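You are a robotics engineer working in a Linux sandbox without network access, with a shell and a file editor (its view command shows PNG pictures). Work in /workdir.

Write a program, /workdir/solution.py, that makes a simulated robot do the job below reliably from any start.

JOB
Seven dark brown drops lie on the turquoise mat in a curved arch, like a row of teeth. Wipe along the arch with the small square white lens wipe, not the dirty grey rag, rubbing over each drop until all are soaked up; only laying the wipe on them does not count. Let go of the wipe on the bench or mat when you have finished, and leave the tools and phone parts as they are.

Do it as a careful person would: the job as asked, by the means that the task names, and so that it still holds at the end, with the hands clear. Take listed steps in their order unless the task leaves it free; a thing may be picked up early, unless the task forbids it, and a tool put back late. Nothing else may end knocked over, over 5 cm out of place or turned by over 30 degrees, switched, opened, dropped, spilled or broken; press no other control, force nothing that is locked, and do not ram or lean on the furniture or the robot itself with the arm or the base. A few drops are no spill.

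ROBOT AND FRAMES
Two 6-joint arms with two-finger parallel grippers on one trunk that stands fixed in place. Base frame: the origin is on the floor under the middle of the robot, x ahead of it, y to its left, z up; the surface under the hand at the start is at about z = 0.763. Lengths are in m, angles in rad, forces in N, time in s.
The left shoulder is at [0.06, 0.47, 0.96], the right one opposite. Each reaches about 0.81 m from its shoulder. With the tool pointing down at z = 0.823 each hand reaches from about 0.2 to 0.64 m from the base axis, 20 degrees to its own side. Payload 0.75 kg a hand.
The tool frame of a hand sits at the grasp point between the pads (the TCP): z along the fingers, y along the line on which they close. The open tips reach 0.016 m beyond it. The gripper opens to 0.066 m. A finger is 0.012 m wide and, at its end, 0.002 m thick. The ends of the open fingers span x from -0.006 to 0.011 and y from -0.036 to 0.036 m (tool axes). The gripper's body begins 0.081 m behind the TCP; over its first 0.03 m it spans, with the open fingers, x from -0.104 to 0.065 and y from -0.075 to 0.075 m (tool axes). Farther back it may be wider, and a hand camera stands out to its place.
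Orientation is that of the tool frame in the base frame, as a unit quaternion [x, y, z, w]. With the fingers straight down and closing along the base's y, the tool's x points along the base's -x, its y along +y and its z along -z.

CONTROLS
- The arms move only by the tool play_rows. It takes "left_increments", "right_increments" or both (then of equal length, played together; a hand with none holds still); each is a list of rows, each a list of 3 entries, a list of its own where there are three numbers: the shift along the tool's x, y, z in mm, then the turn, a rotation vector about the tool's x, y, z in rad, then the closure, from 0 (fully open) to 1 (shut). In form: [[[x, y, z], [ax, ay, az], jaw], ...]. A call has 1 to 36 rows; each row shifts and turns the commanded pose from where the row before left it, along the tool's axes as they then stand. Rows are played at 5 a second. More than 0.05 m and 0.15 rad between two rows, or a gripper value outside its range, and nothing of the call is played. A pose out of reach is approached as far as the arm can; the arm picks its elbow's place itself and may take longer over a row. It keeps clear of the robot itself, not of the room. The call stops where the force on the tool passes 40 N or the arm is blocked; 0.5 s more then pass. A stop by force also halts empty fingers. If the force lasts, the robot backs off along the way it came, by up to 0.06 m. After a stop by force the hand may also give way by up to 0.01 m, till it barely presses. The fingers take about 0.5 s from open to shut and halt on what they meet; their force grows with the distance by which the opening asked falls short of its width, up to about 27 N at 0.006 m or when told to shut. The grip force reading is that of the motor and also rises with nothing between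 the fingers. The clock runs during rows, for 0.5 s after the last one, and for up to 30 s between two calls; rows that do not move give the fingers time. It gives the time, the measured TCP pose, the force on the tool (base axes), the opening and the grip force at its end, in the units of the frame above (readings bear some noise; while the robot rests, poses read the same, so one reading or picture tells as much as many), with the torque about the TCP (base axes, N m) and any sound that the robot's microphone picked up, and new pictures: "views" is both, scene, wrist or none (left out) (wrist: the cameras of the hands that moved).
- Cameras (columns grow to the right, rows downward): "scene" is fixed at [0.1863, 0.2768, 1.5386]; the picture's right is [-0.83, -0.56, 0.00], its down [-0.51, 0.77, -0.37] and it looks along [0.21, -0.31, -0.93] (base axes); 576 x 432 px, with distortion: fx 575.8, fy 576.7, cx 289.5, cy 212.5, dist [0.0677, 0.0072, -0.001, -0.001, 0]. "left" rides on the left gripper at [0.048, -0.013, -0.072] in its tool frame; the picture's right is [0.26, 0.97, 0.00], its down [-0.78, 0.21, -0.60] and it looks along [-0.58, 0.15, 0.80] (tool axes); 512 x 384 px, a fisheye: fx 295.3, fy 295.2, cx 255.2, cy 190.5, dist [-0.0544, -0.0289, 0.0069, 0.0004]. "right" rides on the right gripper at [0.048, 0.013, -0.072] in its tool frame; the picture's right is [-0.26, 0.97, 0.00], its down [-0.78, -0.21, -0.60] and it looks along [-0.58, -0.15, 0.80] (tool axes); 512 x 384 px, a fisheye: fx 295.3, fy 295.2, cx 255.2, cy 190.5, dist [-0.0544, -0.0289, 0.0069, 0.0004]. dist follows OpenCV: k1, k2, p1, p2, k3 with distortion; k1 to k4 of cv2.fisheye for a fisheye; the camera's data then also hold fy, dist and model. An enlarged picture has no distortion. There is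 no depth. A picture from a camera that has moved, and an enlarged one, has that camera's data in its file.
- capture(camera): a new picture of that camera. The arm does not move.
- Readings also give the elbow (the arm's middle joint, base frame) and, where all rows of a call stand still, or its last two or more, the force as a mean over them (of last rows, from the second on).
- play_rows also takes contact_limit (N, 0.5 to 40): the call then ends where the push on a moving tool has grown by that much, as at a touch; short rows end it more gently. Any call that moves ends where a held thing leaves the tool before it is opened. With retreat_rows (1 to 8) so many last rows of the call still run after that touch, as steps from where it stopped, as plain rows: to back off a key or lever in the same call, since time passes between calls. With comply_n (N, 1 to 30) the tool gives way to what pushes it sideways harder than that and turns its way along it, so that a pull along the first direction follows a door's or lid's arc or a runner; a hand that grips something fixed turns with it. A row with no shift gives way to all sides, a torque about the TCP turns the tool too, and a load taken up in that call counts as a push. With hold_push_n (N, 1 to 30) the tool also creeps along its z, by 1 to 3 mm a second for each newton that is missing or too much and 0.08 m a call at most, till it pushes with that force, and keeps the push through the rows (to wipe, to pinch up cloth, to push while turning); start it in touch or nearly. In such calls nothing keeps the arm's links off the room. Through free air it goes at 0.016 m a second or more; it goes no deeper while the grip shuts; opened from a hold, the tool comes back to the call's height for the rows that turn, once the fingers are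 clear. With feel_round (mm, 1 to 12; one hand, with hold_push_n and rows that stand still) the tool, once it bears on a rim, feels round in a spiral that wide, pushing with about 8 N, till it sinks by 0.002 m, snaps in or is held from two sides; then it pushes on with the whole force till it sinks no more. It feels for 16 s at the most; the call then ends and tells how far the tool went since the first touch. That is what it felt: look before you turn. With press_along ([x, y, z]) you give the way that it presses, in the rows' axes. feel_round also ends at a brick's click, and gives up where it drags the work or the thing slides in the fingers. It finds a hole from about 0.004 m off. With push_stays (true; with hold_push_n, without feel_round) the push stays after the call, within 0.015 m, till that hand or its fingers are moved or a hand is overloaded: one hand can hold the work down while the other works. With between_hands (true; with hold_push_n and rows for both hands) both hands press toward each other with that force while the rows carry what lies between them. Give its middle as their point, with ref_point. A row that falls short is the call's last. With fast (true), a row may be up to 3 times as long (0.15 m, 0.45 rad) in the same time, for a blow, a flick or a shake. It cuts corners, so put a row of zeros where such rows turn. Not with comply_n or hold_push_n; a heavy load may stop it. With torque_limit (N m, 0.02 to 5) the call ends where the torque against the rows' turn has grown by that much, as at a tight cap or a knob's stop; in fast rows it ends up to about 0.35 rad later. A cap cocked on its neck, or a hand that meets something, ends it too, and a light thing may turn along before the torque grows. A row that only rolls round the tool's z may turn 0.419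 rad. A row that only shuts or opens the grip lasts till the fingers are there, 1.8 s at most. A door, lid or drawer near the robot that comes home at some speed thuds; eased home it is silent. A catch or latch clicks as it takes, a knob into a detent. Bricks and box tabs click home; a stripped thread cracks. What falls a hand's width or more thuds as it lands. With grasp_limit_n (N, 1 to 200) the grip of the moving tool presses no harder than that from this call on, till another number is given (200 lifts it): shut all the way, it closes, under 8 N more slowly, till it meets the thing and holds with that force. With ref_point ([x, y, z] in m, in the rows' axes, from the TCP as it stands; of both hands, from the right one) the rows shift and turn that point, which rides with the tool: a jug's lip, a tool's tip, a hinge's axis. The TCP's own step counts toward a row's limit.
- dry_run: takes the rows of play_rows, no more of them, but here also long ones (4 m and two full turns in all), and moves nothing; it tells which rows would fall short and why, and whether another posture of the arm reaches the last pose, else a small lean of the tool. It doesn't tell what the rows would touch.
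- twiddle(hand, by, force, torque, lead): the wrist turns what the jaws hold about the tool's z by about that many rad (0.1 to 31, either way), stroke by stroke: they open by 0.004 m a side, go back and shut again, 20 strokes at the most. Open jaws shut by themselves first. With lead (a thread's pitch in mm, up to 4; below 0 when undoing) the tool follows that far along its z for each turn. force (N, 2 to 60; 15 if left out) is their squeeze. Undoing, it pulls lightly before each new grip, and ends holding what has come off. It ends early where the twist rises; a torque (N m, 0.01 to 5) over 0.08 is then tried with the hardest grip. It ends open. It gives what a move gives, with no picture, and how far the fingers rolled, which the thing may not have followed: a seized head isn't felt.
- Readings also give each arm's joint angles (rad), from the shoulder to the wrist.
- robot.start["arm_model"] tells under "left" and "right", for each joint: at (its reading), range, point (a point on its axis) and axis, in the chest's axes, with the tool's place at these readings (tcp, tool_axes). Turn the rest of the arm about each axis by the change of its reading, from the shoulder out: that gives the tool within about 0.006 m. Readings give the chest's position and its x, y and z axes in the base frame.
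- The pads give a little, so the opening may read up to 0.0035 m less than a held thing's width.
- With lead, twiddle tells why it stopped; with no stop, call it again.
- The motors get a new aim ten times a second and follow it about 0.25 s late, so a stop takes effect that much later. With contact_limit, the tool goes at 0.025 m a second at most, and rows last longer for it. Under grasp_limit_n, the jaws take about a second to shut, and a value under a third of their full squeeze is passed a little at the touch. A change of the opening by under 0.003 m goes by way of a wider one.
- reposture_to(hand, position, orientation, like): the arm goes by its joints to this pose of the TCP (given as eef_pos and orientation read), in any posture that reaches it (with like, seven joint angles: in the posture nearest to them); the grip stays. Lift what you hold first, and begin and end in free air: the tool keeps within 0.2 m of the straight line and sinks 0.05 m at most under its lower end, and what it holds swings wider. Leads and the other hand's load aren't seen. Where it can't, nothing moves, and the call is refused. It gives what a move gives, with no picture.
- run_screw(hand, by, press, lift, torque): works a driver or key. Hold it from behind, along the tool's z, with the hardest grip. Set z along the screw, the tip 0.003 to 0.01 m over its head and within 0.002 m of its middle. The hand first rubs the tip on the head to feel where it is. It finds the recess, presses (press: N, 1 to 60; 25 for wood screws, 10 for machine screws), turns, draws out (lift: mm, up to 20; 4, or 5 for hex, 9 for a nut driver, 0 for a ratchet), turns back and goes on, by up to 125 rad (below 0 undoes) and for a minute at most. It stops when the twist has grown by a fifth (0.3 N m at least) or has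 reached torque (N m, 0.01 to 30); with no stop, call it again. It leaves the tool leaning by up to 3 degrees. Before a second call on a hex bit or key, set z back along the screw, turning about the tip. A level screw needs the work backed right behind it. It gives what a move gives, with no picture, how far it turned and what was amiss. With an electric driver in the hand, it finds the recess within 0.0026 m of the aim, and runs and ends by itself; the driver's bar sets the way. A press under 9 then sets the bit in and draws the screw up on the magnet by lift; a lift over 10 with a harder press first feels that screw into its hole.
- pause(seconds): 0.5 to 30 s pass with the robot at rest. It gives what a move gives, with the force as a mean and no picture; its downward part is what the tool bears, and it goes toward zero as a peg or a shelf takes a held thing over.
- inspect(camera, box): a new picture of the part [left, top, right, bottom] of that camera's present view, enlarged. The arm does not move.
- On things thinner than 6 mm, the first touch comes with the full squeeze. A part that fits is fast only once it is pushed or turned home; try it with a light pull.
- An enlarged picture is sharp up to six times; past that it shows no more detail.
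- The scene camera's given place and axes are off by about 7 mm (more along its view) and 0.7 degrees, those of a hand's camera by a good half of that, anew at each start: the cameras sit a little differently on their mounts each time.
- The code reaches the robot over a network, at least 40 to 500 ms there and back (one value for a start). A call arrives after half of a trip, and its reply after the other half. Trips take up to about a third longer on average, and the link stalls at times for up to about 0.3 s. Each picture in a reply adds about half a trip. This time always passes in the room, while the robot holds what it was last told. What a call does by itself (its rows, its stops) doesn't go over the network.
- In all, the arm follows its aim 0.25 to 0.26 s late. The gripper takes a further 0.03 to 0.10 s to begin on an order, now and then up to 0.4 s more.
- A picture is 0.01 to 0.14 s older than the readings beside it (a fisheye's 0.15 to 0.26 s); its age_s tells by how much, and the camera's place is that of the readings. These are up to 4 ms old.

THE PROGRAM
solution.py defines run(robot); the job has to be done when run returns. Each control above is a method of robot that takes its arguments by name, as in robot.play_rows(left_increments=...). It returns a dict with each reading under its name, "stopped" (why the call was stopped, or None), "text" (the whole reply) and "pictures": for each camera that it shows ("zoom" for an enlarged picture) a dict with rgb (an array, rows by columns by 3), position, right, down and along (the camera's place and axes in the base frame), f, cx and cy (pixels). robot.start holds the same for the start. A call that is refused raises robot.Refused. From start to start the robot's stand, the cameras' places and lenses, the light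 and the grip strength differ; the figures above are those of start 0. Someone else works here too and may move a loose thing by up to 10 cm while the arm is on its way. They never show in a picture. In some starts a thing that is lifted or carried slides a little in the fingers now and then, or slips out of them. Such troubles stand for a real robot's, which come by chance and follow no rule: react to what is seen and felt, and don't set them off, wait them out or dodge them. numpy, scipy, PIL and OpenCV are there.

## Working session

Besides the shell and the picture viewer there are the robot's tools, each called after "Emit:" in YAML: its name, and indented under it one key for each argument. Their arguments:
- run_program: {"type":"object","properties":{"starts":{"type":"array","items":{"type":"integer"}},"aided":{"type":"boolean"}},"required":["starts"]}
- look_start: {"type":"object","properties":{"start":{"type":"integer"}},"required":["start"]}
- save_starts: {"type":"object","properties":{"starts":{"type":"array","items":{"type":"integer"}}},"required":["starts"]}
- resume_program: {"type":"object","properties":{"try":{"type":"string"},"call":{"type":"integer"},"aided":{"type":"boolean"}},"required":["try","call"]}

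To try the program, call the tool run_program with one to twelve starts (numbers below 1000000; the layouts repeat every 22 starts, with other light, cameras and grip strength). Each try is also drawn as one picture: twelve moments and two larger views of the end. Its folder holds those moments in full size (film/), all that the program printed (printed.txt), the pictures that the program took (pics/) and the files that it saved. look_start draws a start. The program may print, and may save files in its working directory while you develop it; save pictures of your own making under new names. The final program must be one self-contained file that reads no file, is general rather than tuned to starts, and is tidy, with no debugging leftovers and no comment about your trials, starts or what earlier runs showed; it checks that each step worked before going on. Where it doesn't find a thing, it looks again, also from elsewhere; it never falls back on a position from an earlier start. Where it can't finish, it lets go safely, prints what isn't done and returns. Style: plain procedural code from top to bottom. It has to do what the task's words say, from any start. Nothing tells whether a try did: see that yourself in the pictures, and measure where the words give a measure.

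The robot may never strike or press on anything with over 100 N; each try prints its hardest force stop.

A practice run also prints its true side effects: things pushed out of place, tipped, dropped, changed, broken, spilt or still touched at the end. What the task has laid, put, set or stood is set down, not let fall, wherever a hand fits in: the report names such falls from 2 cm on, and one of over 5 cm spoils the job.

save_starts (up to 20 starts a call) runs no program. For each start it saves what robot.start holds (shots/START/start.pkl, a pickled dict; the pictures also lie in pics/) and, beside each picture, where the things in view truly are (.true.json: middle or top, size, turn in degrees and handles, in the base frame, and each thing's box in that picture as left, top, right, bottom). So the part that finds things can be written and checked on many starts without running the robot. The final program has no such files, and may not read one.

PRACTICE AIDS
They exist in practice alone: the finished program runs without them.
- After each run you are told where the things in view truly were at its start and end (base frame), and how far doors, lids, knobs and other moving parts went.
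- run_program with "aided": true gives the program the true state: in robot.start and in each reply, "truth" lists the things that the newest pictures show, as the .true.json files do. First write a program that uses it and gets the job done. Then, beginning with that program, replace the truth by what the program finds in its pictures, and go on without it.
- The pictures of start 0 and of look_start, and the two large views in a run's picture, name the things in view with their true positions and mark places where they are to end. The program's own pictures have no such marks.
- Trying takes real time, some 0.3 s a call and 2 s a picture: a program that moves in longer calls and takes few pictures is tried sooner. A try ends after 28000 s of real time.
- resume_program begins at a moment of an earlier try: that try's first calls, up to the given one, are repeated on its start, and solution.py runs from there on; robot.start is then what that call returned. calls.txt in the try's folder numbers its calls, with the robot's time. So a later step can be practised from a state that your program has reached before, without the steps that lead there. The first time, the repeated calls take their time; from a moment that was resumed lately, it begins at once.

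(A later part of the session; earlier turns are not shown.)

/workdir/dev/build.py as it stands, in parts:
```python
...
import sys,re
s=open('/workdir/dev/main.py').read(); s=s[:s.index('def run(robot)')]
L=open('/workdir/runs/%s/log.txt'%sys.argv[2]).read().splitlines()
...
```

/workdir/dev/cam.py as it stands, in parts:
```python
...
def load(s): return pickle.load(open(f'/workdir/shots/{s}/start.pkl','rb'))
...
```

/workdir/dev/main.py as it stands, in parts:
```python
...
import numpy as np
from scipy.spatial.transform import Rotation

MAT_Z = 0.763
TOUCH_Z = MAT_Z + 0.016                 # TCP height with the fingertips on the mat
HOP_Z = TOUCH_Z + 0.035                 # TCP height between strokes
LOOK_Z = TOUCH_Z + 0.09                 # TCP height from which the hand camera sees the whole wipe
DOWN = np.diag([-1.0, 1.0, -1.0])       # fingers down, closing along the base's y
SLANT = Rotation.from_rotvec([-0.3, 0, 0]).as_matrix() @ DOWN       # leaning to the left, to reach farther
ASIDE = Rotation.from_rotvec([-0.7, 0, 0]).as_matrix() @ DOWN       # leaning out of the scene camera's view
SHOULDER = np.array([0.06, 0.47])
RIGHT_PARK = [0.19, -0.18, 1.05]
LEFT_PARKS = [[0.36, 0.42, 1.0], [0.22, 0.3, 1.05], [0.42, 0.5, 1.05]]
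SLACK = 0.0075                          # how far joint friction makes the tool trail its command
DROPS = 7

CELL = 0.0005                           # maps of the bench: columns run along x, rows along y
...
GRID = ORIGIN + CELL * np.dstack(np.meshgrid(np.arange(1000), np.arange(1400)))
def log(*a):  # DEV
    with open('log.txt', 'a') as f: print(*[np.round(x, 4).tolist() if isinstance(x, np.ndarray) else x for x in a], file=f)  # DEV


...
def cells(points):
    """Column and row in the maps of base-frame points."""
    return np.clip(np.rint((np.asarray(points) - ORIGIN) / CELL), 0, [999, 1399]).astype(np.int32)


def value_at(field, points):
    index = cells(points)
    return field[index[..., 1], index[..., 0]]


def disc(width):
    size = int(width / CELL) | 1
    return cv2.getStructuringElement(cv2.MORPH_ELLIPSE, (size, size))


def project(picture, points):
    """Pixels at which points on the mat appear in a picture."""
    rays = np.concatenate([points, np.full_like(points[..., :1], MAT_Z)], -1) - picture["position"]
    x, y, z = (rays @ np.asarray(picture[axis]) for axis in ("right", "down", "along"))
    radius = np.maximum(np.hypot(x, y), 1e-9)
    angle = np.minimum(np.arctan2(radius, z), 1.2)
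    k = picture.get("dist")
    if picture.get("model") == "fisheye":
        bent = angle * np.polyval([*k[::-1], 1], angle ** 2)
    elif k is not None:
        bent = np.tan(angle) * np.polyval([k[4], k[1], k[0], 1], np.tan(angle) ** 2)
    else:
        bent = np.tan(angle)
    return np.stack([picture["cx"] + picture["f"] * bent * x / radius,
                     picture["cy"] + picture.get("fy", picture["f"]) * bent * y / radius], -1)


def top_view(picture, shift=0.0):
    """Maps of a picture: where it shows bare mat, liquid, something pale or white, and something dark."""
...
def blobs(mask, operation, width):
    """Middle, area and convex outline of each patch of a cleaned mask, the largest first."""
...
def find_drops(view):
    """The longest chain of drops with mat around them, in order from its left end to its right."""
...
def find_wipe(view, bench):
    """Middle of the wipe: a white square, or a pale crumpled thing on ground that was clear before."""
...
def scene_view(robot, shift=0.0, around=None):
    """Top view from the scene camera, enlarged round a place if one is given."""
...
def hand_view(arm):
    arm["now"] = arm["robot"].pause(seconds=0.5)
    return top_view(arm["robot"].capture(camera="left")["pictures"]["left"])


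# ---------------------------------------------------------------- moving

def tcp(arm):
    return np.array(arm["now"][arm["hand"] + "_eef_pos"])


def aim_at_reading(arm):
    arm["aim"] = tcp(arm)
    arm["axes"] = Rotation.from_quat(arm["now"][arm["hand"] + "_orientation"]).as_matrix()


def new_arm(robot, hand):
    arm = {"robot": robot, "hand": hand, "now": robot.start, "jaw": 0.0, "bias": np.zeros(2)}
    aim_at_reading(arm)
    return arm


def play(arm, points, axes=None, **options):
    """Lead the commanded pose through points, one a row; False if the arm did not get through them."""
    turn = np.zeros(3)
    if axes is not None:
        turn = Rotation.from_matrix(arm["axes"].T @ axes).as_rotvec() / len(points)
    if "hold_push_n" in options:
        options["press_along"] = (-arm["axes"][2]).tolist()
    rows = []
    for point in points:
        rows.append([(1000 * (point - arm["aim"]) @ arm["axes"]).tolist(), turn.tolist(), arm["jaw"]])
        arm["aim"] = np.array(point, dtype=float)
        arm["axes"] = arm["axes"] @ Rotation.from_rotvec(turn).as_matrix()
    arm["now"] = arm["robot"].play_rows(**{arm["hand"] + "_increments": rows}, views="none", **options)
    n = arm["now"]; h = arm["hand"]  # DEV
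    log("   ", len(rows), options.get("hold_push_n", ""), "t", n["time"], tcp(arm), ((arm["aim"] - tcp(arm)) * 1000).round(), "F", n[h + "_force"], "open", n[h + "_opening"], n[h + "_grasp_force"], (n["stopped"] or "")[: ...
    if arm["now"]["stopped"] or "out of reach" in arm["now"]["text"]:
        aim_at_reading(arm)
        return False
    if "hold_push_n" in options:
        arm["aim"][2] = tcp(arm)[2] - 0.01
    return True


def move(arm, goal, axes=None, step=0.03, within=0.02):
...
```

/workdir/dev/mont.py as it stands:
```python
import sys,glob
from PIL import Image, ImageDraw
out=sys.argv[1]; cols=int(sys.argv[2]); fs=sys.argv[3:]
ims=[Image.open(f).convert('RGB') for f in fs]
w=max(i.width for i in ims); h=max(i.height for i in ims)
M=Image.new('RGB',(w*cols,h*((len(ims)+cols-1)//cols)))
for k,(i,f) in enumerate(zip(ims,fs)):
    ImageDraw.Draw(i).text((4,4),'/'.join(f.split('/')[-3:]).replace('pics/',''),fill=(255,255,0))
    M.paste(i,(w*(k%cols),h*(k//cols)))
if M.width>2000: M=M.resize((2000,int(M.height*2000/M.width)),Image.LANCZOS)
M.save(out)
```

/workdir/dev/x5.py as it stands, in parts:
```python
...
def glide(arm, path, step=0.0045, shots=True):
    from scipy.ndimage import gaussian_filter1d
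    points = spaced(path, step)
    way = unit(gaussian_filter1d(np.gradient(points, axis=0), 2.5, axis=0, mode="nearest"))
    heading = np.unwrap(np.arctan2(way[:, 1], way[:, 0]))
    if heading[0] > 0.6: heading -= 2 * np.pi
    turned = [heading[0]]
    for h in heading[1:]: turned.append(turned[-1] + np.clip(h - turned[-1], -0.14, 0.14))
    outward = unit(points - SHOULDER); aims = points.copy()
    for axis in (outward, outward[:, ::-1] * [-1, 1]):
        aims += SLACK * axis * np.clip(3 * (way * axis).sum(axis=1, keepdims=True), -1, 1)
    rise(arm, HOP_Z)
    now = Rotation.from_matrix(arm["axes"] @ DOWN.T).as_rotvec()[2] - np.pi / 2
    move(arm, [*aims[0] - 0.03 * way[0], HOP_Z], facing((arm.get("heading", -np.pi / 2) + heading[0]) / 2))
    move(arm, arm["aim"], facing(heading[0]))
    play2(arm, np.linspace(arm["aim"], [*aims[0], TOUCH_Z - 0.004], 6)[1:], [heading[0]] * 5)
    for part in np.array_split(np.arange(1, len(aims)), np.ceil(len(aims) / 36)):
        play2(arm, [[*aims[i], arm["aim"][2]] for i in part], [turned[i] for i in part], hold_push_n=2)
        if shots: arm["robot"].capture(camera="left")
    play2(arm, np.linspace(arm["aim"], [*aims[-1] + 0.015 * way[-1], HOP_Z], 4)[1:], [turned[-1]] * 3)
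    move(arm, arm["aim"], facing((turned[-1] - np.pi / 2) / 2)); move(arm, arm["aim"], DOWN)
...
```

View /tmp/m.png

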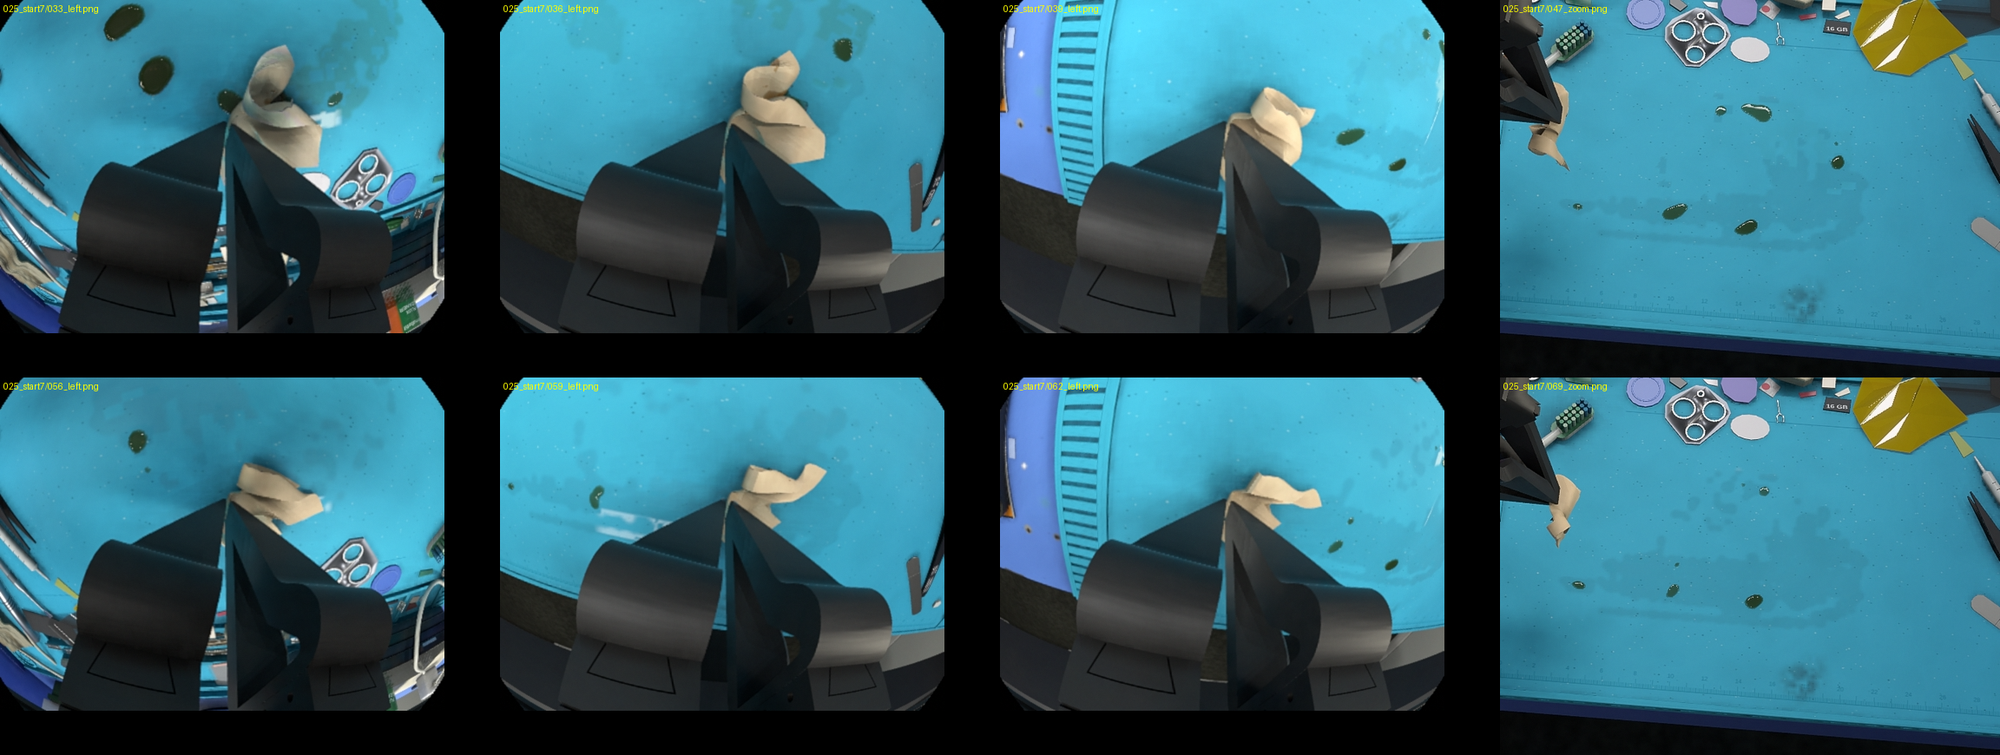

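```bash
cd /workdir; cp dev/main.py dev/main_v2.py; python - <<'E'
s=open('dev/main.py').read()
head=s[:s.index('# ---------------------------------------------------------------- moving')]
head=head.replace('''from scipy.spatial.transform import Rotation
''','''from scipy.ndimage import gaussian_filter1d
from scipy.spatial.transform import Rotation
''')
a=head.index('DOWN = np.diag'); b=head.index('RIGHT_PARK')
head=head[:a]+'''DOWN = np.diag([-1.0, 1.0, -1.0])       # fingers down, closing along the base's y
SHOULDER = np.array([0.06, 0.47])
REACH = 0.62                            # of the fingertips on the mat, from the shoulder
YAW_MIDDLE, YAW_RANGE = -0.8, 2.7       # how far the wrist can turn the hand about the vertical
'''+head[b:]
body='''# ---------------------------------------------------------------- moving
# A pose is [x, y, z, roll, pitch, yaw] of the TCP; with all angles zero the hand stands as DOWN.

def axes_of(pose):
    return Rotation.from_euler("XYZ", pose[3:]).as_matrix() @ DOWN


def tcp(arm):
    return np.array(arm["now"][arm["hand"] + "_eef_pos"])


def aim_at_reading(arm):
    turn = Rotation.from_quat(arm["now"][arm["hand"] + "_orientation"]) * Rotation.from_matrix(DOWN)
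    roll, pitch, yaw = turn.as_euler("XYZ")
    arm["aim"] = np.array([*tcp(arm), roll, pitch, np.unwrap([arm["aim"][5], yaw])[1]])


def new_arm(robot, hand):
    arm = {"robot": robot, "hand": hand, "now": robot.start, "jaw": 0.0, "aim": np.zeros(6)}
    aim_at_reading(arm)
    return arm


def play(arm, poses, push=None):
    """Lead the hand through poses, one a row, bearing down if a push is given; False if it did not get through."""
    options = {"hold_push_n": push, "press_along": (-axes_of(arm["aim"])[2]).tolist()} if push else {}
    rows = []
    for pose in np.array(poses):
        if push:
            pose[2] = arm["aim"][2]
        axes = axes_of(arm["aim"])
        turn = Rotation.from_matrix(axes.T @ axes_of(pose)).as_rotvec()
        rows.append([(1000 * (pose - arm["aim"])[:3] @ axes).tolist(), turn.tolist(), arm["jaw"]])
        arm["aim"] = pose
    arm["now"] = arm["robot"].play_rows(**{arm["hand"] + "_increments": rows}, views="none", **options)
    n = arm["now"]; h = arm["hand"]  # DEV
    log("   ", len(rows), push or "", "t", n["time"], tcp(arm), ((arm["aim"][:3] - tcp(arm)) * 1000).round(), arm["aim"][3:].round(2), "F", n[h + "_force"], "open", n[h + "_opening"], (n["stopped"] or "")[:60], "REACH" if "out of reach" in n["text"] else "", [k for k in n if len(k) > 28 and "allow" not in k] or "")  # DEV
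    if arm["now"]["stopped"] or "out of reach" in arm["now"]["text"]:
        aim_at_reading(arm)
        return False
    if push:
        arm["aim"][2] = tcp(arm)[2] - 0.01
    return True


def evenly(points, lengths):
    """Points along a line of points, at most one apart when its pieces have these lengths."""
    along = np.concatenate([[0], np.cumsum(lengths)])
    marks = np.linspace(0, along[-1], int(along[-1]) + 2)
    return np.column_stack([np.interp(marks, along, axis) for axis in np.transpose(points)])


def follow(arm, poses, speed, push=None):
    """Go through poses at a speed (one for all, or one for each), slower where the hand turns."""
    poses = np.vstack([arm["aim"], poses])
    change = np.diff(poses, axis=0)
    shifts = np.linalg.norm(change[:, :2] if push else change[:, :3], axis=1)
    rows = evenly(poses, np.maximum(5 * shifts / speed, np.linalg.norm(change[:, 3:], axis=1) / 0.125))[1:]
    return all(play(arm, part, push) for part in np.array_split(rows, np.ceil(len(rows) / 36)))


def move(arm, place, angles=(0, 0, 0), speed=0.15):
    """Go straight to a pose, and correct until the reading is near it."""
    target = np.array([*place, *angles], dtype=float)
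    for _ in range(3):
        if follow(arm, target, speed):
            if np.linalg.norm(place - tcp(arm)) < 0.022:
                return True
            target[:3] += np.clip(place - tcp(arm), -0.015, 0.015)
    return False


def rise(arm, height):
    return arm["aim"][2] >= height or move(arm, [*arm["aim"][:2], height], arm["aim"][3:], 0.075)


def touch_down(arm, place, angles):
    """Lower the fingertips onto the mat at a place, until they bear on it."""
    if not (move(arm, [*place, HOP_Z], angles) and move(arm, [*place, TOUCH_Z + 0.002], angles, 0.06)):
        return False
    for _ in range(4):
        before = tcp(arm)[2]
        play(arm, [arm["aim"]] * 3, push=4)
        if tcp(arm)[2] < TOUCH_Z + 0.008 and before - tcp(arm)[2] < 0.002:
            return True
    return False


def unit(vectors):
    return vectors / np.linalg.norm(vectors, axis=-1, keepdims=True)


def left_of(ways):
    return ways[..., ::-1] * [-1, 1]


def yaw_along(ways):
    """Yaws at which the right finger leads along these ways, in the turn that the wrist reaches best."""
    yaws = np.unwrap(np.arctan2(ways[:, 0], -ways[:, 1]))
    return yaws - 2 * np.pi * np.round(((yaws.min() + yaws.max()) / 2 - YAW_MIDDLE) / (2 * np.pi))


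def glide(arm, path, speeds):
    """Land on a slope and rub along a path, at a speed for each of its points.

    The hand turns with the path, so that the wipe always trails behind it and is not rolled into a ball.
    It leans outward where the arm is nearly stretched, and aims ahead by the slack of the joints.
    """
    marks = evenly(np.column_stack([path, speeds]), np.linalg.norm(np.diff(path, axis=0), axis=1) / 0.002)
    points, speeds = marks[:, :2], marks[:, 2]
    ways = unit(gaussian_filter1d(np.gradient(points, axis=0), 5, axis=0, mode="nearest"))
    outward = unit(points - SHOULDER)
    lean = outward * np.clip(4 * (np.linalg.norm(points - SHOULDER, axis=1, keepdims=True) - 0.53), 0, 0.3)
    aims = points - (TOUCH_Z - MAT_Z) * lean
    for axis in (outward, left_of(outward)):
        aims += SLACK * axis * np.clip(3 * (ways * axis).sum(axis=1, keepdims=True), -1, 1)
    yaws = np.clip(yaw_along(ways), YAW_MIDDLE - YAW_RANGE, YAW_MIDDLE + YAW_RANGE)
    poses = np.column_stack([aims, np.full(len(aims), TOUCH_Z - 0.004), lean[:, 1], -lean[:, 0], yaws])

    if not (rise(arm, HOP_Z) and move(arm, [*aims[0] - SLOPE * ways[0], HOP_Z], poses[0, 3:])
            and follow(arm, poses[0], 0.05)):
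        return False
    side = left_of(ways[0])
    poses[:, :2] += side * np.clip((aims[0] - SLACK * ways[0] - tcp(arm)[:2]) @ side, -0.01, 0.01)
    return (follow(arm, poses[1:], speeds[1:], push=2) and tcp(arm)[2] < TOUCH_Z + 0.01
            and np.linalg.norm(tcp(arm)[:2] - points[-1]) < 0.025)


def holding(arm):
    return arm["jaw"] == 1.0 and 0.0004 < arm["now"]["left_opening"] < 0.015


# ---------------------------------------------------------------- the steps of the job

def study_bench(arm):
    """Find the arch, the wipe and the clear ground, in the frame in which the arm reads its own place."""
    robot = arm["robot"]
    arch = np.zeros((0, 2))
    for park in LEFT_PARKS:
        move(arm, park)
        picture = robot.capture(camera="scene")["pictures"]["scene"]
        rough = find_drops(top_view(picture))
        if len(rough):
            arch = max(arch, rough, find_drops(scene_view(robot, around=rough.mean(axis=0))), key=len)
        if len(arch) >= DROPS:
            break
    log("arch", arch)  # DEV
    if len(arch) < 4:
        return None

    # The hand camera, low over the drops, tells by how much the scene camera is off.
    for back, height in ((0.005, HOP_Z), (0.03, HOP_Z + 0.02), (-0.02, HOP_Z + 0.04)):
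        above = arch.mean(axis=0) - [back, 0]
        move(arm, [*above, LOOK_Z + 0.04])
        move(arm, [*above, height], speed=0.1)
        seen = find_drops(hand_view(arm))
        pairs = (seen[:, None] - arch).reshape(-1, 2)
        agree = np.linalg.norm(pairs[:, None] - pairs, axis=2) < 0.007
        if len(pairs) and agree.sum(axis=1).max() >= 4:
            break
    else:
        return None
    shift = np.median(pairs[agree[np.argmax(agree.sum(axis=1))]], axis=0)
    log("seen", seen, "shift", shift, "from", agree.sum(axis=1).max())  # DEV
    return map_bench(top_view(picture, shift), arch + shift, shift)


def map_bench(view, arch, shift):
    rubbed = band(arch, 0.03)
    clear = cv2.morphologyEx(view["mat"].astype(np.uint8), cv2.MORPH_CLOSE, disc(0.003)) | rubbed
    bench = {"arch": arch, "shift": shift, "clear": clear, "rubbed": 2.0 * rubbed,
             "home": arch[0] + [-0.01, 0.09]}
    bench["wipe"] = find_wipe(view, bench)
    return bench


def hover_over_wipe(arm, bench):
    """Bring the hand over the wipe and see that it is there; look for it afresh where it is not."""
    for park in [None] + LEFT_PARKS:
        if park is not None:
            rise(arm, LOOK_Z + 0.06)
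            move(arm, park)
            bench["wipe"] = find_wipe(scene_view(arm["robot"], bench["shift"]), bench)
        for _ in range(3):
            if bench["wipe"] is None:
                break
            move(arm, [*bench["wipe"] + [0.005, 0], LOOK_Z])
            seen = find_wipe(hand_view(arm), bench)
            log("wipe", bench["wipe"], "hand camera", seen)  # DEV
            if seen is not None and np.linalg.norm(seen - bench["wipe"]) < 0.016:
                return True
            bench["wipe"] = seen
    return False


def pick_up_wipe(arm, bench):
    """Pinch up a fold of the wipe. Both fingertips must bear on it, so each new try leans the hand anew."""
    for lean in (0, -0.05, 0.05, -0.09, 0.09, -0.025, 0.025, 0):
        arm["jaw"] = 0.0
        rise(arm, LOOK_Z)
        if not hover_over_wipe(arm, bench):
            return False
        arm["jaw"] = 0.3
        if touch_down(arm, bench["wipe"] + [0.004, -0.004], (lean, 0, 0)):
            arm["jaw"] = 1.0
            play(arm, [arm["aim"]] * 3)
            rise(arm, HOP_Z)
            log("PINCH", lean, holding(arm), arm["now"]["left_opening"], arm["now"]["left_grasp_force"])  # DEV
            if holding(arm):
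                return True
    return False


def rub(arm, bench, path, speeds):
    """Rub along a path with the wipe; where that fails, take the wipe up again if need be and repeat."""
    for _ in range(4):
        if not (holding(arm) or pick_up_wipe(arm, bench)):
            return False
        done = glide(arm, path, speeds)
        bench["wipe"] = tcp(arm)[:2]
        rise(arm, HOP_Z)
        if done and holding(arm):
            return True
    return False


def rub_arch(arm, bench):
    """Rub along the whole arch twice, the second time slowly, each time running out over the mat before it."""
    arch = bench["arch"]
    across = unit(arch[0] - arch[-1])
    inward = left_of(across)
    line = arch + 0.004 * unit(arch - (arch[0] + arch[-1]) / 2)
    turn = np.radians([0, 30, 60, 90])[:, None]
    for lane, speed in ((0.055, RUB_SPEED), (0.035, 0.6 * RUB_SPEED)):
        bend = line[-1] + (lane - 0.025) * inward + 0.025 * (np.sin(turn) * inward + (1 - np.cos(turn)) * across)
        path = np.array([line[0] + 0.025 * inward, *line, *bend, line[0] + lane * inward + 0.07 * across])
        speeds = [RUB_SPEED] + [speed] * (len(line) + 1) + [RUB_SPEED] * len(bend)
        if not rub(arm, bench, path, speeds):
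            return False
        bench["rubbed"] += band(path[len(line):] - BULK * inward, 0.03)
    return True


def find_puddles(arm, bench):
    """Hold the wipe aside and see what liquid is left, the largest puddle first; None if the view is blocked."""
    ground = cv2.dilate(np.uint8(bench["rubbed"] > 0), disc(0.05)) & bench["clear"]
    rise(arm, HOP_Z)
    for place, roll in [([*bench["home"], LOOK_Z - 0.015], -0.7)] + [(park, 0) for park in LEFT_PARKS]:
        move(arm, place, (roll, 0, 0))
        view = scene_view(arm["robot"], bench["shift"], bench["arch"].mean(axis=0) - [0.03, 0])
        hidden = view["dark"] & (bench["rubbed"] > 0) & (GRID[..., 1] < bench["home"][1] - 0.025)
        log("hidden", hidden.sum() * CELL ** 2 * 1e6)  # DEV
        if hidden.sum() * CELL ** 2 < 2e-4:
            break
    else:
        return None
    found = [(middle, area) for middle, area, _ in blobs(view["liquid"], cv2.MORPH_CLOSE, 0.002)
             if area > 2e-6 and value_at(ground, middle)]
    log("SURVEY t", arm["now"]["time"], "area", round(sum(a for _, a in found) * 1e6), [(round(a * 1e6), *m.round(3).tolist()) for m, a in found])  # DEV
    return found


def stroke_through(bench, room, puddle, sideways, yaw):
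    """A stroke, straight or curved, through a puddle and on over the driest mat, clear of other things."""
    along = np.arange(-0.015 - SLOPE, 0.096, 0.005)
    start, middle = np.searchsorted(along, [-0.016, -0.001])
    weights = np.exp(-along[middle:] / 0.05)
    best = None
    for heading in np.radians(np.arange(0, 360, 15)):
        for curve in (0, 10, -10, 20, -20):
            angles = heading + curve * np.maximum(along, 0)
            ways = np.column_stack([np.cos(angles), np.sin(angles)])
            swath = 0.005 * np.cumsum(ways, axis=0)
            swath += puddle - swath[middle]
            path = swath + sideways * left_of(ways)
            yaws = yaw_along(ways)
            cost = (np.average(value_at(bench["wetness"], swath[middle:]), weights=weights)
                    + 200 * max(0, 0.034 - value_at(room, path).min())
                    + 200 * max(0, np.linalg.norm(path - SHOULDER, axis=1).max() - REACH)
                    + 5 * max(0, np.abs(yaws - YAW_MIDDLE).max() - YAW_RANGE)
                    + 0.04 * abs(yaws[0] - yaw) + 0.005 * abs(curve))
            if best is None or cost < best[0]:
                best = cost, path[start:], swath[middle:]
    log("STROKE", puddle, "to", best[1][-1], "cost", round(best[0], 2), "path", best[1][::4])  # DEV
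    return best[1:]


def rub_leftovers(arm, bench):
    """Rub over whatever liquid is still to be seen, until there is none."""
    room = CELL * cv2.distanceTransform(bench["clear"], cv2.DIST_L2, 5)
    for sideways in (BULK, 0.5 * BULK, 1.5 * BULK) * 3:
        puddles = find_puddles(arm, bench)
        if not puddles:
            return puddles == []
        passed = np.zeros_like(bench["clear"])
        for middle, area in puddles[:4]:
            if value_at(passed, middle):
                continue
            bench["wetness"] = cv2.blur(np.minimum(bench["rubbed"], 2), (40, 40))
            path, swath = stroke_through(bench, room, middle, sideways, arm["aim"][5])
            if not rub(arm, bench, path, [RUB_SPEED] * len(path)):
                return False
            passed |= band(swath[:-4], 0.016)
            bench["rubbed"] += band(swath[:-4], 0.025) * min(1, 0.3 + area / 5e-5)
    return find_puddles(arm, bench) == []


def put_down_wipe(arm, bench):
    """Lay the wipe on the mat, trailing it out, let go, and see that it stays there."""
    path = bench["home"] - np.array([[0, 0.015], [0, 0.04]])
    for _ in range(4):
        glide(arm, path, [RUB_SPEED] * 2)
        move(arm, [*tcp(arm)[:2], TOUCH_Z + 0.012], speed=0.03)
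        arm["jaw"] = 0.4
        play(arm, [arm["aim"]] * 4)
        arm["jaw"] = 0.0
        rise(arm, HOP_Z)
        move(arm, [*path[1] - [0.05, 0], HOP_Z])
        lying = hand_view(arm)["pale"] & (np.linalg.norm(GRID - path[1] - [0.005, 0.01], axis=2) < 0.03)
        log("lying", lying.sum() * CELL ** 2 * 1e6)  # DEV
        if lying.sum() * CELL ** 2 > 6e-5:
            return True
    return False


def run(robot):
    move(new_arm(robot, "right"), RIGHT_PARK)
    arm = new_arm(robot, "left")
    bench = study_bench(arm)
    pick_up_wipe(arm, bench)
    log("arch rubbed", rub_arch(arm, bench))
    log("clean", rub_leftovers(arm, bench))
    log("put down", put_down_wipe(arm, bench))
    rise(arm, LOOK_Z + 0.06)
    move(arm, LEFT_PARKS[0])
    robot.pause(seconds=20); scene_view(robot, bench["shift"], bench["arch"].mean(axis=0) - [0.03, -0.02])  # DEV
'''
head=head.replace('''DROPS = 7
''','''SLOPE = 0.03                            # how far the hand goes on while it lands
RUB_SPEED = 0.022                       # a faster wipe skims over the liquid
BULK = 0.008                            # how far the middle of the trailing wipe lies to the right of the fingertips
DROPS = 7
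''')
head=head.replace('''def project(picture''','''def band(path, width):
    """Map of the ground along a path."""
    return cv2.polylines(np.zeros(GRID.shape[:2], np.uint8), [cells(path)], False, 1, int(width / CELL))


def project(picture''')
open('dev/main.py','w').write(head+body)
E
cat > dev/fake.py <<'E'
"""kinematic stand-in for the robot: checks row limits and control flow on a saved start"""
import sys,pickle,numpy as np,time
from scipy.spatial.transform import Rotation as R
sys.path.insert(0,'/workdir/dev'); import main as M, os
os.chdir('/tmp'); open('log.txt','w')
class Fake:
    class Refused(Exception): pass
    def __init__(s,n):
        s.start=pickle.load(open('/workdir/shots/%d/start.pkl'%n,'rb')); s.t=0; s.jaw=0; s.mx=0
        s.p={h:np.array(s.start[h+'_eef_pos']) for h in('left','right')}; s.R={h:R.from_quat(s.start[h+'_orientation']) for h in('left','right')}
    def read(s):
        d={'time':round(s.t,1),'stopped':None,'text':'','pictures':{}}
        for h in s.p: d.update({h+'_eef_pos':np.maximum(s.p[h],[-9,-9,0.7795]),h+'_orientation':s.R[h].as_quat(),h+'_force':0,h+'_opening':0.0017 if s.jaw==1 else 0.05,h+'_grasp_force':0})
        return d
    def play_rows(s,views,hold_push_n=None,press_along=None,**k):
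        (key,rows),=k.items(); h=key.split('_')[0]; assert 1<=len(rows)<=36
        for d,w,j in rows:
            assert np.linalg.norm(d)<=50 and np.linalg.norm(w)<=0.15,(d,w); s.mx=max(s.mx,np.linalg.norm(w))
            s.p[h]=s.p[h]+s.R[h].apply(d)/1000; s.R[h]=s.R[h]*R.from_rotvec(w); s.jaw=j
        if hold_push_n: s.p[h][2]=0.7695
        s.t+=0.2*len(rows)+0.8; return s.read()
    def pause(s,seconds): s.t+=seconds; return s.read()
if __name__=='__main__':
    for n in (0,):
        r=Fake(n); arm=M.new_arm(r,'left'); v=M.top_view(r.start['pictures']['scene'])
        import json
        arch=np.array([[0.3382,0.1657],[0.3641,0.1589],[0.3808,0.1412],[0.388,0.1162],[0.381,0.0926],[0.3636,0.0729],[0.3383,0.0669]])+[0.06,-0.055]
        b=M.map_bench(v,arch,np.zeros(2)); arm['jaw']=1.0; M.move(arm,[0.39,0.19,0.82])
        t=time.time(); print(M.rub_arch(arm,b),r.t)
        seq=iter([[(arch[3],5e-5),(arch[5],3e-5),(arch[0]-[0.03,0],2e-5)],[]]); M.find_puddles=lambda a,b:next(seq)
        print(M.rub_leftovers(arm,b),r.t,r.mx,time.time()-t)
    print(open('log.txt').read()[:5000])
E
python dev/fake.py | cut -c1-220
```

```text
True 70.2
True 103.80000000000003 0.12547417561553875 0.12720012664794922
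    6  t 2.0 [0.39, 0.19, 0.82] [0.0, 0.0, 0.0] [0.0, 0.0, 0.0] F 0 open 0.0017   
    13  t 5.4 [0.3538, 0.114, 0.814] [0.0, 0.0, 0.0] [-0.0, -0.0, 1.57] F 0 open 0.0017   
    5  t 7.2 [0.3838, 0.114, 0.7795] [0.0, 0.0, -4.0] [-0.0, -0.0, 1.57] F 0 open 0.0017   
    33 2 t 14.6 [0.4342, 0.0235, 0.7795] [0.0, 0.0, -4.0] [-0.16, -0.13, -0.65] F 0 open 0.0017   
    32 2 t 21.8 [0.3453, 0.0559, 0.7795] [0.0, 0.0, -10.0] [0.0, 0.0, -3.11] F 0 open 0.0017   
    32 2 t 29.0 [0.3432, 0.1953, 0.7795] [0.0, 0.0, -10.0] [-0.0, -0.0, -3.14] F 0 open 0.0017   
    3  t 30.4 [0.3432, 0.1953, 0.814] [0.0, 0.0, 0.0] [-0.0, -0.0, -3.14] F 0 open 0.0017   
    19  t 35.0 [0.3485, 0.1546, 0.814] [0.0, 0.0, 0.0] [0.0, 0.0, -0.79] F 0 open 0.0017   
    19  t 39.6 [0.3538, 0.114, 0.814] [0.0, 0.0, 0.0] [-0.0, -0.0, 1.57] F 0 open 0.0017   
    5  t 41.4 [0.3838, 0.114, 0.7795] [0.0, 0.0, -4.0] [-0.0, -0.0, 1.57] F 0 open 0.0017   
    31 2 t 48.4 [0.4449, 0.0736, 0.7795] [0.0, 0.0, -4.0] [-0.05, -0.05, 0.42] F 0 open 0.0017   
    30 2 t 55.2 [0.4136, 0.0151, 0.7795] [0.0, 0.0, -10.0] [-0.17, -0.13, -1.07] F 0 open 0.0017   
    30 2 t 62.0 [0.3649, 0.0634, 0.7795] [0.0, -0.0, -10.0] [0.0, 0.0, -3.13] F 0 open 0.0017   
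    30 2 t 68.8 [0.3628, 0.1953, 0.7795] [0.0, -0.0, -10.0] [-0.0, -0.0, -3.14] F 0 open 0.0017   
    3  t 70.2 [0.3628, 0.1953, 0.814] [0.0, -0.0, 0.0] [-0.0, -0.0, -3.14] F 0 open 0.0017   
STROKE [0.448, 0.0612] to [0.3749, 0.0793] cost 1.79 path [[0.4442, 0.0446], [0.4387, 0.063], [0.429, 0.0766], [0.4148, 0.0853], [0.3983, 0.0878], [0.3821, 0.0837]]
    7  t 72.4 [0.4509, 0.0284, 0.814] [0.0, 0.0, 0.0] [-0.13, -0.12, -2.87] F 0 open 0.0017   
    5  t 74.2 [0.4428, 0.0573, 0.7795] [0.0, 0.0, -4.0] [-0.13, -0.12, -2.87] F 0 open 0.0017   
    22 2 t 79.4 [0.367, 0.0772, 0.7795] [0.0, 0.0, -4.0] [-0.0, -0.0, -1.04] F 0 open 0.0017   
    3  t 80.8 [0.367, 0.0772, 0.814] [0.0, 0.0, 0.0] [-0.0, -0.0, -1.04] F 0 open 0.0017   
STROKE [0.4236, 0.0179] to [0.3576, 0.0766] cost 1.07 path [[0.4198, 0.0013], [0.4145, 0.0202], [0.4066, 0.0368], [0.3957, 0.0516], [0.382, 0.0639], [0.3662, 0.0732]]
    15  t 84.6 [0.4267, -0.014, 0.814] [0.0, 0.0, 0.0] [-0.19, -0.15, -2.87] F 0 open 0.0017   
    5  t 86.4 [0.4188, 0.0149, 0.7795] [0.0, 0.0, -4.0] [-0.19, -0.15, -2.87] F 0 open 0.0017   
    23 2 t 91.8 [0.3471, 0.0781, 0.7795] [0.0, 0.0, -4.0] [-0.0, -0.0, -1.96] F 0 open 0.0017   
    3  t 93.2 [0.3471, 0.0781, 0.814] [0.0, 0.0, 0.0] [-0.0, -0.0, -1.96] F 0 open 0.0017   
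STROKE [0.3682, 0.1107] to [0.3501, 0.0376] cost 1.82 path [[0.3848, 0.1069], [0.3664, 0.1014], [0.3528, 0.0917], [0.3441, 0.0775], [0.3416, 0.061], [0.3457, 0.0448]]
    6  t 95.2 [0.4031, 0.1155, 0.814] [0.0, 0.0, 0.0] [-0.0, -0.0, -1.3] F 0 open 0.0017   
    5  t 97.0 [0.3742, 0.1074, 0.7795] [0.0, 0.0, -4.0] [-0.0, -0.0, -1.3] F 0 open 0.0017   
    23 2 t 102.4 [0.3531, 0.0306, 0.7795] [0.0, 0.0, -4.0] [-0.0, -0.0, 0.53] F 0 open 0.0017   
    3  t 103.8 [0.3531, 0.0306, 0.814] [0.0, 0.0, 0.0] [-0.0, -0.0, 0.53] F 0 open 0.0017   
```

```bash
cd /workdir; cp dev/main.py solution.py
```

```text
(no output)
```

Emit:
run_program:
  starts: [0]

```text
start 0: the program ran to its end; ended at 513 s after 181 calls; force stops 4, the hardest at 40 N; side effects: none; picture: runs/026_start0/film.png
truly, at the start (base frame, m): lens wipe middle [0.39, 0.19, 0.764], its own corners [[0.365, 0.242, 0.767], [0.343, 0.156, 0.763], [0.415, 0.139, 0.764], [0.436, 0.224, 0.766]], 100% lying open; film tab middle [0.397, 0.286, 0.76], turned -90.0 degrees; new screen middle [0.443, 0.33, 0.769], turned -178.0 degrees; backlight panel middle [0.426, 0.325, 0.761], turned -177.0 degrees; open phone frame middle [0.435, 0.328, 0.765], turned 179.0 degrees; contact strip middle [0.344, 0.377, 0.76], turned -90.0 degrees; contact strip middle [0.338, 0.379, 0.76], turned -90.0 degrees; tape wad middle [0.341, 0.392, 0.761], turned -90.0 degrees; charging port flex middle [0.484, 0.216, 0.766], turned -118.0 degrees; toothbrush head middle [0.473, 0.194, 0.769], turned -43.0 degrees; steel spatula middle [0.358, -0.104, 0.765], turned 54.0 degrees; black tweezers arm middle [0.396, -0.099, 0.767], turned to 3.0 degrees (shut 3.0, open 0.0); black tweezers middle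 [0.403, -0.095, 0.764], turned 29.0 degrees; glue syringe plunger middle [0.417, -0.108, 0.766], slid to 0.0 (shut 0.0, open 0.019); circuit strip middle [0.516, 0.183, 0.763], turned -90.0 degrees; keypad phone middle [0.561, 0.324, 0.767], turned -94.0 degrees
truly, at the end (base frame, m): lens wipe middle [0.379, 0.214, 0.765], its own corners [[0.387, 0.215, 0.766], [0.373, 0.225, 0.769], [0.386, 0.232, 0.765], [0.378, 0.189, 0.763]], 12% lying open; laminator lid middle [0.436, 0.552, 0.861], turned to -0.0 degrees (shut 0.0, open 100.0); tape wad middle [0.341, 0.392, 0.761], turned -90.0 degrees; contact strip middle [0.338, 0.379, 0.76], turned -90.0 degrees; vacuum laminator middle [0.435, 0.552, 0.806], turned -90.0 degrees; new screen middle [0.443, 0.33, 0.769], turned -178.0 degrees; open phone frame middle [0.435, 0.328, 0.765], turned 179.0 degrees; backlight panel middle [0.426, 0.325, 0.761], turned -177.0 degrees; film tab middle [0.397, 0.286, 0.76], turned -90.0 degrees; spray pump middle [0.635, 0.377, 0.924], slid to -0.0 (shut 0.0, open 0.006); foil scrap middle [0.532, 0.389, 0.76], turned -90.0 degrees; plastic spacer middle [0.537, 0.399, 0.761], turned -90.0 degrees; hash key middle [0.552, 0.367, 0.774], slid to -0.0 (shut 0.0, open 0.001); nine key middle [0.551, 0.361, 0.774], slid to -0.0 (shut 0.0, open 0.001); six key middle [0.551, 0.354, 0.774], slid to -0.0 (shut 0.0, open 0.001); three key middle [0.55, 0.347, 0.774], slid to -0.0 (shut 0.0, open 0.001)
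truly, parts that move: black tweezers arm turns from 3 (shut) to 0 (open) degrees: 3 at the start, 3 to 3 on the way, 3 at the end; glue syringe plunger slides from 0 (shut) to 19 (open) mm: 0 at the start, 0 to 0 on the way, 0 at the end; spray pump slides from 0 (shut) to 6 (open) mm: -0 at the start, -0 to -0 on the way, -0 at the end; laminator lid turns from 0 (shut) to 100 (open) degrees: -0 at the start, -0 to -0 on the way, -0 at the end; laminator power switch turns from -12 (shut) to 12 (open) degrees: -12 at the start, -12 to -12 on the way, -12 at the end; hash key slides from 0 (shut) to 1 (open) mm: -0 at the start, -0 to -0 on the way, -0 at the end; nine key slides from 0 (shut) to 1 (open) mm: -0 at the start, -0 to -0 on the way, -0 at the end; flux syringe plunger slides from 0 (shut) to 19 (open) mm: 0 at the start, 0 to 0 on the way, 0 at the end
```

```bash
cd /workdir; R=runs/026_start0; cat $R/printed.txt | tail; grep -vE "^    " $R/log.txt | cut -c1-170; grep -E "REACH|top" $R/log.txt | cut -c1-200; python dev/mont.py /tmp/m.png 4 $(ls $R/pics/*zoom.png); python dev/vol.py $R | cut -c1-100
```

```text
arch [[0.3999, 0.1164], [0.4259, 0.1095], [0.4433, 0.0927], [0.4503, 0.0677], [0.443, 0.044], [0.4257, 0.0246], [0.4004, 0.0191]]
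seen [[0.399, 0.111], [0.4228, 0.1034], [0.438, 0.0864], [0.442, 0.0626], [0.4343, 0.0411], [0.4171, 0.0244], [0.3936, 0.0209]] shift [-0.0068, -0.0053] from 6
wipe [0.3891, 0.1897] hand camera [0.3921, 0.1968]
PINCH 0 False 0.0 21.0
wipe [0.3891, 0.1897] hand camera [0.3914, 0.1959]
PINCH -0.05 False 0.0001 20.9
wipe [0.3891, 0.1897] hand camera [0.3917, 0.1952]
PINCH 0.05 True 0.002 8.9
arch rubbed True
hidden 0.0
SURVEY t 152.2 area 85 [(21, 0.384, 0.037), (18, 0.445, 0.047), (18, 0.447, 0.073), (16, 0.409, 0.012), (11, 0.355, 0.04)]
STROKE [0.3836, 0.0366] to [0.3351, 0.1104] cost 0.96 path [[0.3756, 0.0216], [0.3754, 0.0412], [0.3721, 0.0593], [0.3653, 0.0764], [0.3553, 0.0918], [0.3424, 0.1049]]
STROKE [0.4446, 0.0471] to [0.3893, -0.021] cost 1.74 path [[0.4484, 0.0637], [0.4533, 0.0435], [0.4514, 0.0205], [0.4407, 0.0001], [0.423, -0.0146], [0.4009, -0.0212]]
STROKE [0.4472, 0.0726] to [0.3741, 0.0907] cost 2.09 path [[0.4433, 0.0561], [0.4379, 0.0745], [0.4282, 0.088], [0.414, 0.0968], [0.3974, 0.0992], [0.3813, 0.0951]]
STROKE [0.4088, 0.0122] to [0.3765, 0.1019] cost 1.12 path [[0.4049, -0.0043], [0.3998, 0.015], [0.3946, 0.0343], [0.3894, 0.0536], [0.3842, 0.0729], [0.3791, 0.0923]]
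hidden 0.0
SURVEY t 219.3 area 208 [(71, 0.447, 0.07), (52, 0.345, 0.123), (51, 0.368, 0.104), (26, 0.376, -0.001), (8, 0.35, 0.091)]
STROKE [0.4471, 0.0701] to [0.3718, 0.0916] cost 2.17 path [[0.4471, 0.0546], [0.4416, 0.0734], [0.431, 0.0883], [0.4155, 0.098], [0.3974, 0.1008], [0.3797, 0.0963]]
STROKE [0.3454, 0.1228] to [0.3157, 0.2112] cost 4.32 path [[0.3532, 0.1094], [0.3391, 0.1238], [0.3272, 0.1408], [0.3189, 0.1599], [0.3145, 0.1802], [0.3143, 0.2009]]
STROKE [0.368, 0.1041] to [0.4196, 0.0263] cost 2.49 path [[0.3571, 0.115], [0.3744, 0.1047], [0.3903, 0.0914], [0.4033, 0.0751], [0.4127, 0.0567], [0.4183, 0.0367]]
STROKE [0.3757, -0.0013] to [0.3355, -0.0684] cost 1.26 path [[0.3907, -0.0053], [0.3711, -0.0057], [0.3539, -0.0121], [0.3406, -0.0246], [0.3332, -0.0413], [0.3329, -0.0
hidden 0.0
SURVEY t 286.8 area 183 [(71, 0.447, 0.07), (42, 0.37, -0.007), (35, 0.371, 0.114), (30, 0.331, 0.168), (4, 0.34, -0.059)]
STROKE [0.4471, 0.0702] to [0.3748, 0.0661] cost 2.05 path [[0.4442, 0.0512], [0.4344, 0.0672], [0.4227, 0.0767], [0.4082, 0.0809], [0.3932, 0.0792], [0.38, 0.0717]]
STROKE [0.3699, -0.0074] to [0.3829, 0.0874] cost 1.8 path [[0.3544, -0.0188], [0.3596, 0.0005], [0.3648, 0.0198], [0.3699, 0.0391], [0.3751, 0.0585], [0.3803, 0.0778]]
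STROKE [0.3714, 0.1138] to [0.3388, 0.0492] cost 1.38 path [[0.3864, 0.1018], [0.3676, 0.1013], [0.3535, 0.0959], [0.3426, 0.0855], [0.3367, 0.0716], [0.3366, 0.0565]]
STROKE [0.3315, 0.1684] to [0.3355, 0.0962] cost 7.35 path [[0.3505, 0.1655], [0.3344, 0.1557], [0.3249, 0.144], [0.3207, 0.1295], [0.3225, 0.1145], [0.33, 0.1013]]
hidden 63.5
SURVEY t 348.7 area 164 [(91, 0.446, 0.069), (43, 0.372, -0.006), (15, 0.334, 0.165), (11, 0.37, 0.113), (4, 0.34, -0.059)]
STROKE [0.4463, 0.0692] to [0.3711, 0.0678] cost 2.13 path [[0.4469, 0.0522], [0.4369, 0.0686], [0.424, 0.0792], [0.408, 0.0839], [0.3914, 0.0821], [0.3768, 0.0739]]
STROKE [0.3715, -0.0057] to [0.3351, -0.0716] cost 2.24 path [[0.3865, -0.0137], [0.3673, -0.0141], [0.3517, -0.02], [0.3396, -0.0315], [0.3329, -0.0468], [0.3327, -0.063
STROKE [0.3345, 0.1655] to [0.2407, 0.1824] cost 7.78 path [[0.3469, 0.1539], [0.3276, 0.1591], [0.3083, 0.1642], [0.289, 0.1694], [0.2696, 0.1746], [0.2503, 0.1798]]
clean False
lying 12.25
lying 20.5
lying 17.749999999999996
lying 52.49999999999999
put down False
    27 2 t 391.0 [0.3046, 0.1643, 0.7807] [-77.0, 11.0, -6.0] [-0.0, -0.0, -1.83] F [-4.0, 6.3, -1.1] open 0.0019 stopped in row 19 (left hand): the force on the tool passed   ['stopped in row 19 (lef
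    26 2 t 400.6 [0.3051, 0.1631, 0.7809] [-74.0, 23.0, -6.0] [-0.0, -0.0, -1.83] F [-5.6, 6.8, 0.5] open 0.0019 stopped in row 16 (left hand): the force on the tool passed   ['stopped in row 16 (left
    26 2 t 410.0 [0.305, 0.1636, 0.7806] [-74.0, 22.0, -6.0] [-0.0, -0.0, -1.83] F [-4.9, 6.7, -0.9] open 0.0019 stopped in row 16 (left hand): the force on the tool passed   ['stopped in row 16 (left
    26 2 t 419.7 [0.3053, 0.1637, 0.7809] [-74.0, 23.0, -6.0] [-0.0, -0.0, -1.83] F [-5.0, 7.0, -2.1] open 0.0019 stopped in row 17 (left hand): the force on the tool passed   ['stopped in row 17 (lef
026_start0/pics/004_zoom.png film 1599 [0.96  0.947 0.946] area 1104 aOD 1382 [(191, 0.55, 0.32, 0.1
026_start0/pics/079_zoom.png film 8973 [0.961 0.945 0.944] area 64 aOD 49 [(19, 0.6, 0.42, 0.25), (1
026_start0/pics/103_zoom.png film 9985 [0.961 0.945 0.944] area 184 aOD 151 [(61, 0.69, 0.53, 0.37),
026_start0/pics/127_zoom.png film 11868 [0.963 0.946 0.945] area 147 aOD 105 [(60, 0.69, 0.53, 0.38)
026_start0/pics/149_zoom.png film 11878 [0.963 0.946 0.945] area 129 aOD 85 [(70, 0.72, 0.58, 0.43),
026_start0/pics/222_zoom.png film 11856 [0.963 0.945 0.944] area 118 aOD 83 [(46, 0.67, 0.49, 0.33),
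```

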